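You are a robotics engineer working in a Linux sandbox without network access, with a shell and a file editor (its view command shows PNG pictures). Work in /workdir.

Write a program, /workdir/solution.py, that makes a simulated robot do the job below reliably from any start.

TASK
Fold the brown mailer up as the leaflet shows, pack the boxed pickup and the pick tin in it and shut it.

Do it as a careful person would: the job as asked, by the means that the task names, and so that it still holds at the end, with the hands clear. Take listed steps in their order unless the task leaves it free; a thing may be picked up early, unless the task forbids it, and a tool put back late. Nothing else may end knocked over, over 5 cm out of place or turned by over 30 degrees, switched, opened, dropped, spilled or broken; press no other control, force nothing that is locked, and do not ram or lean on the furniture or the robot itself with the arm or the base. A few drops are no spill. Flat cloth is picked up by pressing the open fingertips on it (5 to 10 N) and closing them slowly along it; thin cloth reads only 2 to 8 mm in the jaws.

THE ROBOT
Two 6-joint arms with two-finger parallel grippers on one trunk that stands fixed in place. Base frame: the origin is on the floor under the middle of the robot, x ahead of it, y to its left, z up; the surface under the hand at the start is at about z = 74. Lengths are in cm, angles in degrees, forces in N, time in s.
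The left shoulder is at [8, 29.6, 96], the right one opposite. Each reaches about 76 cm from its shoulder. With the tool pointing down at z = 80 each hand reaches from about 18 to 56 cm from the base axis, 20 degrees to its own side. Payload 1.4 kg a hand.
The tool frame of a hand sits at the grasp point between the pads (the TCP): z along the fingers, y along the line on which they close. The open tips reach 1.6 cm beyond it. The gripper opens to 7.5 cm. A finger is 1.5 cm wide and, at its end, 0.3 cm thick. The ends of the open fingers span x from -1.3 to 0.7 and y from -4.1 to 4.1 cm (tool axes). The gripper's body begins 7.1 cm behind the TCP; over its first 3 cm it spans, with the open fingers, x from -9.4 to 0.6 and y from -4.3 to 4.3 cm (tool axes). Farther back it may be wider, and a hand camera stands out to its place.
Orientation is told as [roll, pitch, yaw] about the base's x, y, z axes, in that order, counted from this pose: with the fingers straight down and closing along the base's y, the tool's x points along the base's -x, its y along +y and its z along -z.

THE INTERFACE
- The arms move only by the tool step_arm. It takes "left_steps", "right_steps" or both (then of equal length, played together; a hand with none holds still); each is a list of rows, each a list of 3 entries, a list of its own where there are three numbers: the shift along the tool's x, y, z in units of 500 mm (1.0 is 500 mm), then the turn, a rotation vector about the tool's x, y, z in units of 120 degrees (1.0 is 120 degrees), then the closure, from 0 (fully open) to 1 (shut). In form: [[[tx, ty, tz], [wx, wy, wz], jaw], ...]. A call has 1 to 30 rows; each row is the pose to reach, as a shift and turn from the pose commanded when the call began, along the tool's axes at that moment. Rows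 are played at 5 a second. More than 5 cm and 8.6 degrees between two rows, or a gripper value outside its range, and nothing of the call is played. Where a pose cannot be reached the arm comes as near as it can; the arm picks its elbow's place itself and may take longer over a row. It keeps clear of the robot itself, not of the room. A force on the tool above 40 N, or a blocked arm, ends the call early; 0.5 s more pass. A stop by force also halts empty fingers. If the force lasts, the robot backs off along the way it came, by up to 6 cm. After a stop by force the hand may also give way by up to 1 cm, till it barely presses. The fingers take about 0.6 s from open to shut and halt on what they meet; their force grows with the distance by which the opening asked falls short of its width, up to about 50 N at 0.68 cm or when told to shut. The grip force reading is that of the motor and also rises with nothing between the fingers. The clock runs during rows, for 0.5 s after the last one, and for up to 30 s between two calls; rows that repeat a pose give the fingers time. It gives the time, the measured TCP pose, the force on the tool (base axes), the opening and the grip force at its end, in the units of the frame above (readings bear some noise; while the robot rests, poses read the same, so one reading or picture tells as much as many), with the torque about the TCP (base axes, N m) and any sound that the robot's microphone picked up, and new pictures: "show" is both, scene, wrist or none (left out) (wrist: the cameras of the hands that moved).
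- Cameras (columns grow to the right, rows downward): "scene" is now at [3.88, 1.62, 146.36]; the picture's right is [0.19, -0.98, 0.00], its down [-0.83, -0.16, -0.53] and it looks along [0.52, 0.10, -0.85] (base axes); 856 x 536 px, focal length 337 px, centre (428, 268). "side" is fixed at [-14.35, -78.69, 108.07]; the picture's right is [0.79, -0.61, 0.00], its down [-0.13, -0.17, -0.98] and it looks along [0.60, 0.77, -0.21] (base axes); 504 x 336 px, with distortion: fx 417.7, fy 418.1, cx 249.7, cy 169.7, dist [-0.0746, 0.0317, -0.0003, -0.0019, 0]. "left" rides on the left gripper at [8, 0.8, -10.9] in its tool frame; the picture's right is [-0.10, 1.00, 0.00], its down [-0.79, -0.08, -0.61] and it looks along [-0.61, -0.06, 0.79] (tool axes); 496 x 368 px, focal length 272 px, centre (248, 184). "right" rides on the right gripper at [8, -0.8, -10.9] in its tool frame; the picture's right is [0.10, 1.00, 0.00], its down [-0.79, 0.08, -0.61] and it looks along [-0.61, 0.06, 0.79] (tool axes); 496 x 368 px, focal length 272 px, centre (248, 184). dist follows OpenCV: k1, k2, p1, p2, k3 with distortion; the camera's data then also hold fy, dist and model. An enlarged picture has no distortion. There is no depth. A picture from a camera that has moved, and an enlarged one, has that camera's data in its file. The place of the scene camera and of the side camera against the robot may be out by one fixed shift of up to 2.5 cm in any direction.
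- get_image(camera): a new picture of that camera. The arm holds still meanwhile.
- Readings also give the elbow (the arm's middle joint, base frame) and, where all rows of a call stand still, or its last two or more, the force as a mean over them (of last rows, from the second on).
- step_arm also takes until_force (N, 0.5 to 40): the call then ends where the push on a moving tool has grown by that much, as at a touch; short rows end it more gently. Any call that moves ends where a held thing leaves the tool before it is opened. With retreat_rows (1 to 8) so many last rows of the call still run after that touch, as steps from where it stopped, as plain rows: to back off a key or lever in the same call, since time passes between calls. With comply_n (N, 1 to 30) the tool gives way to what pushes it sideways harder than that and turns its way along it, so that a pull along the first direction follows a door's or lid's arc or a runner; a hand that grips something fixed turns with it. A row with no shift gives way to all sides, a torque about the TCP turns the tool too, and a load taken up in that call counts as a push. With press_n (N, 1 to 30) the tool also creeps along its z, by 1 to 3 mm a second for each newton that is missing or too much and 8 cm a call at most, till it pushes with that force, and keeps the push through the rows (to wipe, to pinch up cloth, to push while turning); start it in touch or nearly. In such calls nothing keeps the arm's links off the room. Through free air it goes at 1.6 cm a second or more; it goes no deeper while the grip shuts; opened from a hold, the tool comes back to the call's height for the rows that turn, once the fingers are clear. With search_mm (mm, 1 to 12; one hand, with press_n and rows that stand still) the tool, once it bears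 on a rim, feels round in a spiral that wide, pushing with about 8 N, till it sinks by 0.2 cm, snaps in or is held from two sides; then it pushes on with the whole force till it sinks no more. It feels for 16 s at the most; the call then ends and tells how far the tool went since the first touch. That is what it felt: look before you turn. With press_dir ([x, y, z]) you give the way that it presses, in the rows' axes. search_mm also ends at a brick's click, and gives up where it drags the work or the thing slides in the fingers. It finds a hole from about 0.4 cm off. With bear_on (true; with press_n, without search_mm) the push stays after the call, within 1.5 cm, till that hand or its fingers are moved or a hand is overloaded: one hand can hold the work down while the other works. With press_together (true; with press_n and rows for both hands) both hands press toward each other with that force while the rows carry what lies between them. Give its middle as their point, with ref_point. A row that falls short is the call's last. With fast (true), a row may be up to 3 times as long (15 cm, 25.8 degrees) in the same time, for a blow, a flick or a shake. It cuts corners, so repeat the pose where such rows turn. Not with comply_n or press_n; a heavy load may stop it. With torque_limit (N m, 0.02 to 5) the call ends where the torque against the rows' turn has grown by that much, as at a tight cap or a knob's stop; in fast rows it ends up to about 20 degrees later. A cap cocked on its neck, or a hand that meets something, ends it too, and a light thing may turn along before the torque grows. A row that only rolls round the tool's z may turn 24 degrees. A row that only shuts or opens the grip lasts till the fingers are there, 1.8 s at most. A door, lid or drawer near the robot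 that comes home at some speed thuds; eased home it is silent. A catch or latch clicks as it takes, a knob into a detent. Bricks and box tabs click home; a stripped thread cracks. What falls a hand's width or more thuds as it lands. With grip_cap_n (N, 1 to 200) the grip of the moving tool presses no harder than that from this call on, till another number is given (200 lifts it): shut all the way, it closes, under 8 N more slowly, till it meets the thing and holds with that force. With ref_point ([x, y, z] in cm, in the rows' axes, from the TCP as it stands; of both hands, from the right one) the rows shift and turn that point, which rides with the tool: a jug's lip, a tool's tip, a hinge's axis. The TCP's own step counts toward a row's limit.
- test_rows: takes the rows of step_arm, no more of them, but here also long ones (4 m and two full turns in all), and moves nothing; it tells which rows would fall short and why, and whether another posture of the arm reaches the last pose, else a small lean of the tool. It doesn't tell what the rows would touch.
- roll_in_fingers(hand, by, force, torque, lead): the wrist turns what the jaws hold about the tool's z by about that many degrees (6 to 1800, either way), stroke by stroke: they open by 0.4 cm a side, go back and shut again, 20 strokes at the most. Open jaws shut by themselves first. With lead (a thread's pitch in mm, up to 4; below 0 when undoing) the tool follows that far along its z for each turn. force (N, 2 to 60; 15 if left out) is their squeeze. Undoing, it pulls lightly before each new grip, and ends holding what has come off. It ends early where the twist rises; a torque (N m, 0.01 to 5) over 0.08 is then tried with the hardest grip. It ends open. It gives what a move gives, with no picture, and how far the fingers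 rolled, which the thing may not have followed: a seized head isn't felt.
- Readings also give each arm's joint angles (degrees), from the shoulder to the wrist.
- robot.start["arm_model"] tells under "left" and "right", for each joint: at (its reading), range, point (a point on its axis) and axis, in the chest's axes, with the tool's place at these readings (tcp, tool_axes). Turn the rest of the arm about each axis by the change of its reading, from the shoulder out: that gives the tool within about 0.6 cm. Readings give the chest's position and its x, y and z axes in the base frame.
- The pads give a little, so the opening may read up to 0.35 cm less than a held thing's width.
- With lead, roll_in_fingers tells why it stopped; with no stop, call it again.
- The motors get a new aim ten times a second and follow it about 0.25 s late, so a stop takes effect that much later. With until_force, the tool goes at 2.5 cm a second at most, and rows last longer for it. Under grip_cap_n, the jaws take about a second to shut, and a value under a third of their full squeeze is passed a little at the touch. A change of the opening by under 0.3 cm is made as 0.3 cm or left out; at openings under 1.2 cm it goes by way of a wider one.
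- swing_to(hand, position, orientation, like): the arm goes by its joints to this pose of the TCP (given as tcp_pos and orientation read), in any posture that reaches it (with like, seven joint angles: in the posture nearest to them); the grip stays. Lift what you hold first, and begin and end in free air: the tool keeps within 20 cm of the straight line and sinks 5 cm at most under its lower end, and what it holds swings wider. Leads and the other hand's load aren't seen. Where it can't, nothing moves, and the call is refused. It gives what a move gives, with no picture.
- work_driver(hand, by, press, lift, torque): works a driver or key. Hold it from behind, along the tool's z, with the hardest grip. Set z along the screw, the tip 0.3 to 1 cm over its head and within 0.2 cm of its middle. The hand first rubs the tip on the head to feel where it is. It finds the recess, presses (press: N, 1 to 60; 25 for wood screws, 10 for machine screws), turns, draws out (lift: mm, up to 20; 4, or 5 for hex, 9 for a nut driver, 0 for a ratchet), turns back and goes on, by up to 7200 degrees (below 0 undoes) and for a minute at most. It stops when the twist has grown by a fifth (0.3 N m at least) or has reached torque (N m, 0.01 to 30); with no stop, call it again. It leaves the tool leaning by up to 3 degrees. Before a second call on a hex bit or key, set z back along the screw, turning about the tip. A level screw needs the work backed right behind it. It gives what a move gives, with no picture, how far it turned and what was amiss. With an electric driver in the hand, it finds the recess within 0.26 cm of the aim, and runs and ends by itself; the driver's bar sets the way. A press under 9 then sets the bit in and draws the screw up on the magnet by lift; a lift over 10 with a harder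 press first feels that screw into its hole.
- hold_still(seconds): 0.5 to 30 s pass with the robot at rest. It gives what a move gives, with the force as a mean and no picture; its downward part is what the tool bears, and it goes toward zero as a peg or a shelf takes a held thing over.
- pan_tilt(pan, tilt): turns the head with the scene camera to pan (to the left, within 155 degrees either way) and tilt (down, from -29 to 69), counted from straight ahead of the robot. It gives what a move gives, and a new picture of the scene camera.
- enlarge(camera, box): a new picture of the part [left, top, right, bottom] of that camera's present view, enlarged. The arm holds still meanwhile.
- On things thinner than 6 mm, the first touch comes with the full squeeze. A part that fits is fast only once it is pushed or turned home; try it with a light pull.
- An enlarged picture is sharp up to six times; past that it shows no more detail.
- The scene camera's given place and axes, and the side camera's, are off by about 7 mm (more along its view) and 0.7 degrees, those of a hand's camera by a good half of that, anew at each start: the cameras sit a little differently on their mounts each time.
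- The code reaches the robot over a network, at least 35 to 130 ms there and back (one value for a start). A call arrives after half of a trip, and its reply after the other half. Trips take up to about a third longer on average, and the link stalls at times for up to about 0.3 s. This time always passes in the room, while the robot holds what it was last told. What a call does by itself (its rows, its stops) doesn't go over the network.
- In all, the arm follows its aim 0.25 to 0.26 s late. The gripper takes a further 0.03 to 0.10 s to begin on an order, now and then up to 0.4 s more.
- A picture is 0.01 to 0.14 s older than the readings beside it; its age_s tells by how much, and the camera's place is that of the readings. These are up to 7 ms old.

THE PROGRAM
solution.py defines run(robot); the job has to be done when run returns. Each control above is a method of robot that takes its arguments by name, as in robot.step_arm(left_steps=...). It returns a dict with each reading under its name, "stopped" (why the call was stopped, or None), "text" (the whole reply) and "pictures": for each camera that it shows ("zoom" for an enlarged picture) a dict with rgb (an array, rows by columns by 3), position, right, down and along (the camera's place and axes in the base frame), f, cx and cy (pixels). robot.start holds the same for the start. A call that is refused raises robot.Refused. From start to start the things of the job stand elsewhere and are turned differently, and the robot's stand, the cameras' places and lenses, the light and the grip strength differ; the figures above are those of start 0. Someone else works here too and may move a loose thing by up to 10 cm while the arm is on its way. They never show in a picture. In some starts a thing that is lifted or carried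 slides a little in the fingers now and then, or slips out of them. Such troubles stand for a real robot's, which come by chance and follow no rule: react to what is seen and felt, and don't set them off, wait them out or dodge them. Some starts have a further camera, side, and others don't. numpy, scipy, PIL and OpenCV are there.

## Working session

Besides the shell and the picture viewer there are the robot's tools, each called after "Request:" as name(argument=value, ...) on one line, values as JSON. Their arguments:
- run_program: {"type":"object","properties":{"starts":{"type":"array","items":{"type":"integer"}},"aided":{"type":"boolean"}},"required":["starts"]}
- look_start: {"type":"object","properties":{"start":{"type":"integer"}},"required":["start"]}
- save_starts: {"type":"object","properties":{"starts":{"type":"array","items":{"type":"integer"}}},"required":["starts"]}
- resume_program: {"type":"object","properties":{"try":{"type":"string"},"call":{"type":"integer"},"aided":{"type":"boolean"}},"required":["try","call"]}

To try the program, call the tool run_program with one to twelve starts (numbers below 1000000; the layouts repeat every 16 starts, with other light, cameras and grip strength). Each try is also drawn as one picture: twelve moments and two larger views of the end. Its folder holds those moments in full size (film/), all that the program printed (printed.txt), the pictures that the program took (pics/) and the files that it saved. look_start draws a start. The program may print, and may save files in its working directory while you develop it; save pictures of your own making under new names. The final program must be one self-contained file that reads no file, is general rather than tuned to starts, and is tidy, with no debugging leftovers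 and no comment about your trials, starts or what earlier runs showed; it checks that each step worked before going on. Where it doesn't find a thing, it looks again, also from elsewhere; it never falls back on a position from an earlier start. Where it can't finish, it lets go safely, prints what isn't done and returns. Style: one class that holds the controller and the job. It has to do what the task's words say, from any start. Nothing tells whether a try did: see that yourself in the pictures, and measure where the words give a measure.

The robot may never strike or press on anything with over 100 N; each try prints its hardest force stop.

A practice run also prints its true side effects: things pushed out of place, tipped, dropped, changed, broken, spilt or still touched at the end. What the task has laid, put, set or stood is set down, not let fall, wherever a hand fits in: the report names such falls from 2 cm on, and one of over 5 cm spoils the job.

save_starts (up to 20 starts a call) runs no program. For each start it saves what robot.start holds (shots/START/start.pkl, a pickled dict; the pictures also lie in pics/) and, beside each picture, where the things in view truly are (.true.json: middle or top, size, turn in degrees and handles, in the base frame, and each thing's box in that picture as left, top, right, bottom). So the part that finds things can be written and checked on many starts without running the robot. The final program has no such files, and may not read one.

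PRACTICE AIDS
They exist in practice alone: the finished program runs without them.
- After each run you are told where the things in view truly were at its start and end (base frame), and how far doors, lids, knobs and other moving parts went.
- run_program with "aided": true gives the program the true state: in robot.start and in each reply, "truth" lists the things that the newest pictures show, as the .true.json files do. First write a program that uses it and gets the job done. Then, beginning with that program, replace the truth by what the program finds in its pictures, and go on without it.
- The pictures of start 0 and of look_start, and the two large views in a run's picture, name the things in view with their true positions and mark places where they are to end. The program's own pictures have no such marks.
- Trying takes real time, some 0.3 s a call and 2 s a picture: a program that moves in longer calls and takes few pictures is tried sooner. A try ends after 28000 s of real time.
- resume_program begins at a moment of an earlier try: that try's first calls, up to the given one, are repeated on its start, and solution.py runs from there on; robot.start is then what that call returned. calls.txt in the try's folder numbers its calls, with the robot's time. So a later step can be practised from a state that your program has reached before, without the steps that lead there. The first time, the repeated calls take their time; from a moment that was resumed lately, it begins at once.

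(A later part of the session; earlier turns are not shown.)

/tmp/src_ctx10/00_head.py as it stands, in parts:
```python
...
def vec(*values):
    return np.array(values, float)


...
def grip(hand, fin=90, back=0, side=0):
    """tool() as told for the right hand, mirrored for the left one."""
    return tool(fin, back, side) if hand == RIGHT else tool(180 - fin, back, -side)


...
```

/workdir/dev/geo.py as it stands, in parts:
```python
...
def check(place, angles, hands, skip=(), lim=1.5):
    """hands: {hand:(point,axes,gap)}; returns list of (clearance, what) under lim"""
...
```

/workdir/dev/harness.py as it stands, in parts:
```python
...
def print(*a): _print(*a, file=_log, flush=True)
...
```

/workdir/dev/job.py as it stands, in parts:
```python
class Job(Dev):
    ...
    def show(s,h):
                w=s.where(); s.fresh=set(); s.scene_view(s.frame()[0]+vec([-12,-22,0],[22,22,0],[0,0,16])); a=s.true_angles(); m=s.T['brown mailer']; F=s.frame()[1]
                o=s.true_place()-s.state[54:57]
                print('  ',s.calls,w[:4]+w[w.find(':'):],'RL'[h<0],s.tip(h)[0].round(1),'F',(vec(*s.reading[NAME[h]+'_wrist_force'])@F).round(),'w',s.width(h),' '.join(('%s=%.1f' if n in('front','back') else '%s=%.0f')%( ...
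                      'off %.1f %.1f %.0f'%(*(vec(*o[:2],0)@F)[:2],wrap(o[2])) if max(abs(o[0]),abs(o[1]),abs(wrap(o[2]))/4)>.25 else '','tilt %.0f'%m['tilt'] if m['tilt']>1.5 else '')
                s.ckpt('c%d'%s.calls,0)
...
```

Request:
resume_program(try="088_start13", call=179, aided=true)

```text
start 13: the program ran to its end; ended at 528 s after 123 calls; force stops 0; side effects: spares box right side is still touched; spares box right inner is still touched; spares box front is still touched; picture: runs/089_start13/film.png
truly, at the start (base frame, cm): brown mailer middle [35.2, -3.3, 74.1], turned -79.0 degrees; boxed pickup middle [46.8, 24.4, 75.3], turned -12.0 degrees; brown mailer inside top [35.6, -3.2, 74.3], turned -79.0 degrees; pick tin middle [36.5, -35.6, 74.8], turned 139.0 degrees; brown mailer left outer wall middle [32.9, 9.3, 74.1], turned to -0.0 degrees (shut 90.0, open 0.0); brown mailer left wall top middle [32.2, 13.0, 74.1], turned to 0.0 degrees (shut 90.0, open 0.0); brown mailer left front ear middle [24.3, 6.4, 74.1], turned to -0.0 degrees (shut 90.0, open 0.0); brown mailer left inner wall middle [31.5, 16.6, 74.1], turned to 0.0 degrees (shut 90.0, open 0.0); brown mailer left back ear middle [41.9, 9.6, 74.1], turned to 0.0 degrees (shut 90.0, open 0.0); brown mailer front wall middle [26.3, -5.0, 74.1], turned to 0.0 degrees (shut 90.0, open 0.0); brown mailer back wall middle [44.2, -1.6, 74.1], turned to -0.0 degrees (shut 90.0, open 0.0); brown mailer right wall top middle [38.3, -19.6, 74.1], turned to 0.0 degrees (shut 90.0, open 0.0); brown mailer right inner wall middle [38.9, -23.3, 74.1], turned to 0.0 degrees (shut 90.0, open 0.0); brown mailer right front ear middle [28.5, -16.3, 74.1], turned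 to -0.0 degrees (shut 90.0, open 0.0); brown mailer right outer wall middle [37.6, -15.9, 74.1], turned to -0.0 degrees (shut 90.0, open 0.0); brown mailer left lid wing middle [51.0, 10.6, 74.1], turned to 0.0 degrees (shut 90.0, open 0.0)
truly, at the end (base frame, cm): brown mailer middle [42.2, 0.7, 74.9], turned -80.0 degrees; boxed pickup middle [41.4, 42.5, 75.3], turned 20.0 degrees; brown mailer inside top [42.6, 0.7, 75.1], turned -80.0 degrees; pick tin middle [41.5, -40.0, 74.8], turned 129.0 degrees; brown mailer right outer wall middle [43.7, -8.4, 78.7], turned to 89.8 degrees (shut 90.0, open 0.0); brown mailer right inner wall middle [43.6, -7.7, 79.0], turned to 108.8 degrees (shut 90.0, open 0.0); brown mailer right front ear middle [40.1, -8.7, 78.7], turned to 89.5 degrees (shut 90.0, open 0.0); brown mailer right wall top middle [43.5, -8.0, 82.3], turned to 69.4 degrees (shut 90.0, open 0.0); brown mailer right back ear middle [47.1, -7.5, 79.0], turned to 89.5 degrees (shut 90.0, open 0.0); brown mailer front wall middle [36.0, -0.3, 78.0], turned to 82.2 degrees (shut 90.0, open 0.0); brown mailer left front ear middle [36.9, 8.9, 78.1], turned to 91.0 degrees (shut 90.0, open 0.0); brown mailer left lid wing middle [46.4, 12.8, 87.2], turned to -0.3 degrees (shut 90.0, open 0.0); brown mailer back wall middle [48.0, 1.8, 78.7], turned to 83.5 degrees (shut 90.0, open 0.0); brown mailer right lid wing middle [50.3, -8.3, 87.9], turned to -2.3 degrees (shut 90.0, open 0.0); brown mailer left back ear middle [43.9, 10.3, 78.3], turned to 87.6 degrees (shut 90.0, open 0.0); brown mailer lid middle [48.3, 2.2, 87.6], turned to 2.1 degrees (shut 90.0, open 0.0)
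truly, parts that move: brown mailer left outer wall turns from 90 (shut) to 0 (open) degrees: -0 at the start, -1.3 to 0.1 on the way, 0 at the end; brown mailer left wall top turns from 90 (shut) to 0 (open) degrees: 0 at the start, -0.2 to 0.5 on the way, 0.1 at the end; brown mailer left front ear turns from 90 (shut) to 0 (open) degrees: -0 at the start, -57.4 to 157.2 on the way, 91 at the end; brown mailer left inner wall turns from 90 (shut) to 0 (open) degrees: 0 at the start, 0 to 0.7 on the way, 0.3 at the end; brown mailer left back ear turns from 90 (shut) to 0 (open) degrees: 0 at the start, -53.1 to 150.2 on the way, 87.6 at the end; brown mailer front wall turns from 90 (shut) to 0 (open) degrees: 0 at the start, 0 to 154.7 on the way, 82.2 at the end; brown mailer back wall turns from 90 (shut) to 0 (open) degrees: -0 at the start, -0 to 154.6 on the way, 83.5 at the end; brown mailer right wall top turns from 90 (shut) to 0 (open) degrees: 0 at the start, 0 to 80.2 on the way, 69.4 at the end
```

```bash
cd /workdir; dev/l 1
```

```text
== runs/089_start13
   184 rais:1151 R [ 2.3 -4.2  5.2] F [ 1. -7.  1.] w 0.0 front=96.9 Rfe=0 off -0.2 0.9 3 
   187 rais:1156 R [ 2.7 -3.2  4. ] F [  3. -10.  11.] w 0.0 front=120.8 Rfe=0 off -0.1 0.3 2 
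   189 rais:1156 R [ 2.9 -2.2  3. ] F [-2. -2.  7.] w 0.0 front=134.1 Rfe=-0 off -0.3 0.8 6 
   191 rais:1156 R [ 2.9 -1.8  2.4] F [  3. -11.  19.] w 0.0 front=143.4 Rfe=-17 off -0.3 0.8 6 
   193 rais:1156 R [ 3.  -1.7  1.7] F [  9. -17.  27.] w 0.0 front=150.3 Rfe=-37 off -0.3 0.8 6 
   195 rais:1157 R [ 2.9 -1.6  1.7] F [ 0. -3. 12.] w 0.0 front=154.7 Rfe=-57 off -0.3 0.8 6 
   197 rais:1158 R [ 2.  -7.1  5.9] F [-0.  2. -2.] w 0.0 front=129.4 Rfe=-32 off -0.3 0.8 6 
   199 rais:1160 R [ 2.  -7.  11.1] F [-0.  0. -2.] w 0.0 front=129.4 Rfe=-32 off -0.3 0.8 6 
   201 rais:1160 L [-3.3  2.6 10.8] F [-0. -1. -1.] w 0.0 front=92.3 Rfe=-32 off -0.6 0.1 7 
raise_frontR 206 (39.2 0.1 -82)    front=92 Rfe=-30 Lfe=-30
fold_earsR 223 (39.3 0.3 -82)    front=81 Rfe=93 Rbe=91
fold_earsL 240 (39.3 0.2 -82)    back=69 Lfe=88/92! Lbe=99/88!
   244 fold:1185 R [24.6  0.   9.4] F [ 1. -4.  0.] w 0.0 Ro=0 Rt=0 Ri=0 front=82.5 back=68.8  
  pried Ri 17/14
   262 fold:1193 R [ 8.1 -1.2  5. ] F [ 1. -3.  3.] w 6.46 Ro=88 Rt=69 Ri=43 front=88.5 back=88.5 off -0.1 0.0 1 
   264 fold:1196 L [-9.  -1.9 13.9] F [-1. -1. -2.] w 0.0 Ro=87 Rt=71 Ri=42 front=88.4 back=88.5 off -0.2 -0.0 1 
   266 fold:1197 R [ 7.9 -0.9  4.4] F [ 1. -3.  2.] w 3.62 Ro=87 Rt=80 Ri=58 front=88.4 back=88.4 off -0.1 0.2 2 
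  STOP 267 pinch_side:1048 stopped in row 9 (right hand): the held thing left the tool; the comma
  STOP 269 pinch_side:1050 stopped in row 5 (right hand): the held thing left the tool; the comma
   274 fold:1199 R [8.6 2.9 3.2] F [ 1. -2.  2.] w 1.63 Ro=89 Rt=72 Ri=100 front=83.7 back=86.4 off -0.1 3.7 2 
   276 pres:1060 R [8.9 3.2 2.8] F [ 2. -3.  9.] w 1.63 Ro=89 Rt=73 Ri=99 front=81.9 back=86.3 off -0.0 3.7 2 
   278 pres:1060 R [9.  3.2 2.8] F [-1.  0.  8.] w 0.9 Ro=90 Rt=69 Ri=111 front=81.8 back=86.1 off -0.3 3.7 2 
   280 pres:1060 R [9.  3.2 2.8] F [-2. -1.  7.] w 0.9 Ro=90 Rt=69 Ri=111 front=81.8 back=86.1 off -0.3 3.7 2 
   282 pres:1060 R [8.9 3.1 2.6] F [ 0. -1. 15.] w 0.9 Ro=90 Rt=69 Ri=111 front=81.8 back=86.1 off -0.3 3.7 2 
   284 pres:1060 R [9.2 2.  1.6] F [ 3. -4. 18.] w 1.34 Ro=90 Rt=68 Ri=108 front=81.9 back=85.2 off 0.3 3.1 1 tilt 6
   286 pres:1060 R [9.4 1.4 1.1] F [ 2. -7. 28.] w 1.28 Ro=90 Rt=69 Ri=108 front=82.0 back=85.2 off 0.2 3.0 1 tilt 9
   288 pres:1063 R [9.  2.6 2.9] F [-1.  1. -2.] w 1.28 Ro=90 Rt=69 Ri=107 front=82.1 back=83.8 off -0.0 3.1 2 
   290 pres:1060 R [8.9 2.7 2.4] F [ 1. -0.  5.] w 1.6 Ro=90 Rt=71 Ri=102 front=81.9 back=83.8 off 0.1 3.2 2 
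   292 pres:1060 R [9.1 2.8 2.4] F [-1. -1.  7.] w 0.9 Ro=90 Rt=69 Ri=111 front=81.8 back=83.8 off -0.1 3.1 2 
   294 pres:1060 R [9.1 2.8 2.4] F [-1. -1.  6.] w 0.9 Ro=90 Rt=69 Ri=111 front=81.8 back=83.8 off -0.1 3.1 2 
   296 pres:1060 R [9.1 2.7 2.3] F [ 3. -3. 15.] w 0.9 Ro=90 Rt=69 Ri=111 front=81.8 back=83.8 off -0.1 3.1 2 
   298 pres:1060 R [8.9 2.1 1.7] F [ 0. -2. 16.] w 1.41 Ro=90 Rt=68 Ri=108 front=82.0 back=83.5 off -0.1 2.7 1 
   300 pres:1060 R [9.2 1.9 1.5] F [-1. -3. 24.] w 1.12 Ro=90 Rt=69 Ri=109 front=82.1 back=83.5 off -0.2 2.7 1 tilt 2
   302 pres:1063 R [8.9 2.7 2.8] F [ 0. -1. -3.] w 1.12 Ro=90 Rt=69 Ri=109 front=82.2 back=83.5 off -0.1 2.9 2 tilt 3
NOT DONE no click
```

```bash
cd /workdir
cat > /tmp/f.py <<'E'
__name__='y'
exec(open('/workdir/dev/fake.py').read())
A={'front':88,'back':88,'lid':2,**{(n,s):90 for n in('front ear','back ear','outer','top','inner') for s in (1,-1)}}
for hold in (((-3,.5),30,4),((-3.6,0),28,6),((-4.3,0),30,12),((-4.5,-2.5),17,10),((-4.6,-.8),25,4),((-3.5,.5),30,0)):
  H=(vec(*hold[0],.5),grip(-1,90,*hold[1:]),0)
  print(hold,show(check((38,0,-90),A,{-1:H},[(-1,'floor')],1.5)))
  out=[]
  for X,z,side,gap in ((8.1,5,20,6.5),(7.9,4.3,12,5),(7.7,2.8,5,3.6),(7.7,2.8,0,3.6),(8.9,2.1,0,1.2)):
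      out.append(show([o for o in check((38,0,-90),A,{1:(vec(X,1.9,z),grip(1,90,44,side),gap),-1:H},[(1,(n,1)) for n in('front ear','back ear','outer','top','inner')]+[(-1,'floor')],2.5) if o[1][0]=='h']))
  print('    ','|'.join(out))
E
python3 /tmp/f.py
```

```text
((-3, 0.5), 30, 4) L:lid/finger=-0.0 L:Lt/body=0.8 L:Li/body=0.8 L:Lfe/body=1.3 L:front/body=1.4 L:Lo/body=1.4 L:Lw/body=1.4
     |hands:arm/arm=2.0|hands:arm/arm=-0.7|hands:arm/arm=-2.2|hands:arm/arm=-1.2
((-3.6, 0), 28, 6) L:lid/finger=-0.1 L:Lt/body=0.2 L:Li/body=0.2 L:Lo/body=0.6 L:Lfe/body=0.7 L:front/body=1.2 L:Lw/finger=1.2
     ||hands:arm/arm=0.6|hands:arm/arm=-0.9|hands:arm/arm=0.1
((-4.3, 0), 30, 12) L:Lt/body=-0.0 L:Lfe/body=0.1 L:Li/body=0.2 L:Lo/body=0.2 L:Lw/finger=0.2 L:lid/finger=0.2 L:front/body=0.8
     |||hands:arm/arm=1.5|
((-4.5, -2.5), 17, 10) L:front/finger=0.5 L:lid/finger=0.5 L:Lw/finger=0.5 L:Lt/finger=0.5 L:Li/finger=0.5 L:Lo/body=0.8 L:Lfe/finger=0.9 L:tuck/arm=1.3
     |||hands:arm/arm=1.9|
((-4.6, -0.8), 25, 4) L:lid/finger=0.1 L:Lt/body=0.6 L:Lo/body=0.6 L:Li/body=0.7 L:Lw/finger=0.8 L:Lfe/body=1.0 L:front/finger=1.1
     ||hands:arm/arm=1.0|hands:arm/arm=-0.5|hands:arm/arm=0.6
((-3.5, 0.5), 30, 0) L:lid/finger=-0.0 L:Lt/body=0.9 L:Li/body=0.9 L:Lfe/body=1.4 L:Lw/body=1.5
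     |hands:arm/arm=1.3|hands:arm/arm=-1.4|hands:arm/arm=-2.8|hands:arm/arm=-1.9
```

```bash
cd /workdir && ls && wc -l src/* dev/*.py | tail -70
```

```text
__pycache__
dev
old
pics
runs
shots
solution.py
src
start0
    31 dev/calfit2.py
    17 dev/e1.py
    14 dev/e10.py
    19 dev/e11.py
    23 dev/e12.py
    17 dev/e13.py
    22 dev/e14.py
    24 dev/e15.py
     9 dev/e16.py
    27 dev/e17.py
     8 dev/e18.py
    41 dev/e19.py
    22 dev/e2.py
    14 dev/e20.py
    12 dev/e21.py
    26 dev/e22.py
    13 dev/e23.py
    14 dev/e24.py
    17 dev/e25.py
    16 dev/e26.py
     8 dev/e27.py
     9 dev/e28.py
    14 dev/e29.py
    26 dev/e3.py
    21 dev/e30.py
    17 dev/e31.py
    29 dev/e32.py
    25 dev/e33.py
    14 dev/e34.py
     7 dev/e35.py
    24 dev/e36.py
     7 dev/e37.py
    19 dev/e4.py
    15 dev/e5.py
    14 dev/e6.py
    20 dev/e7.py
    28 dev/e8.py
    11 dev/e9.py
    47 dev/fake.py
    77 dev/flatfit.py
     1 dev/full.py
    15 dev/g1.py
    11 dev/g10.py
    16 dev/g2.py
    12 dev/g3.py
     7 dev/g4.py
     9 dev/g5.py
     7 dev/g6.py
    16 dev/g7.py
    13 dev/g8.py
    11 dev/g9.py
    72 dev/geo.py
    83 dev/harness.py
    84 dev/job.py
    18 dev/k1.py
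    84 dev/lib0.py
    13 dev/mont.py
     4 dev/r.py
    21 dev/rec.py
     6 dev/recs.py
    19 dev/s1.py
    14 dev/s2.py
     3 dev/sub.py
    20 dev/t1.py
     5 dev/tail.py
    21 dev/tips.py
    17 dev/top.py
    14 dev/tops.py
    18 dev/util.py
  2957 total
```

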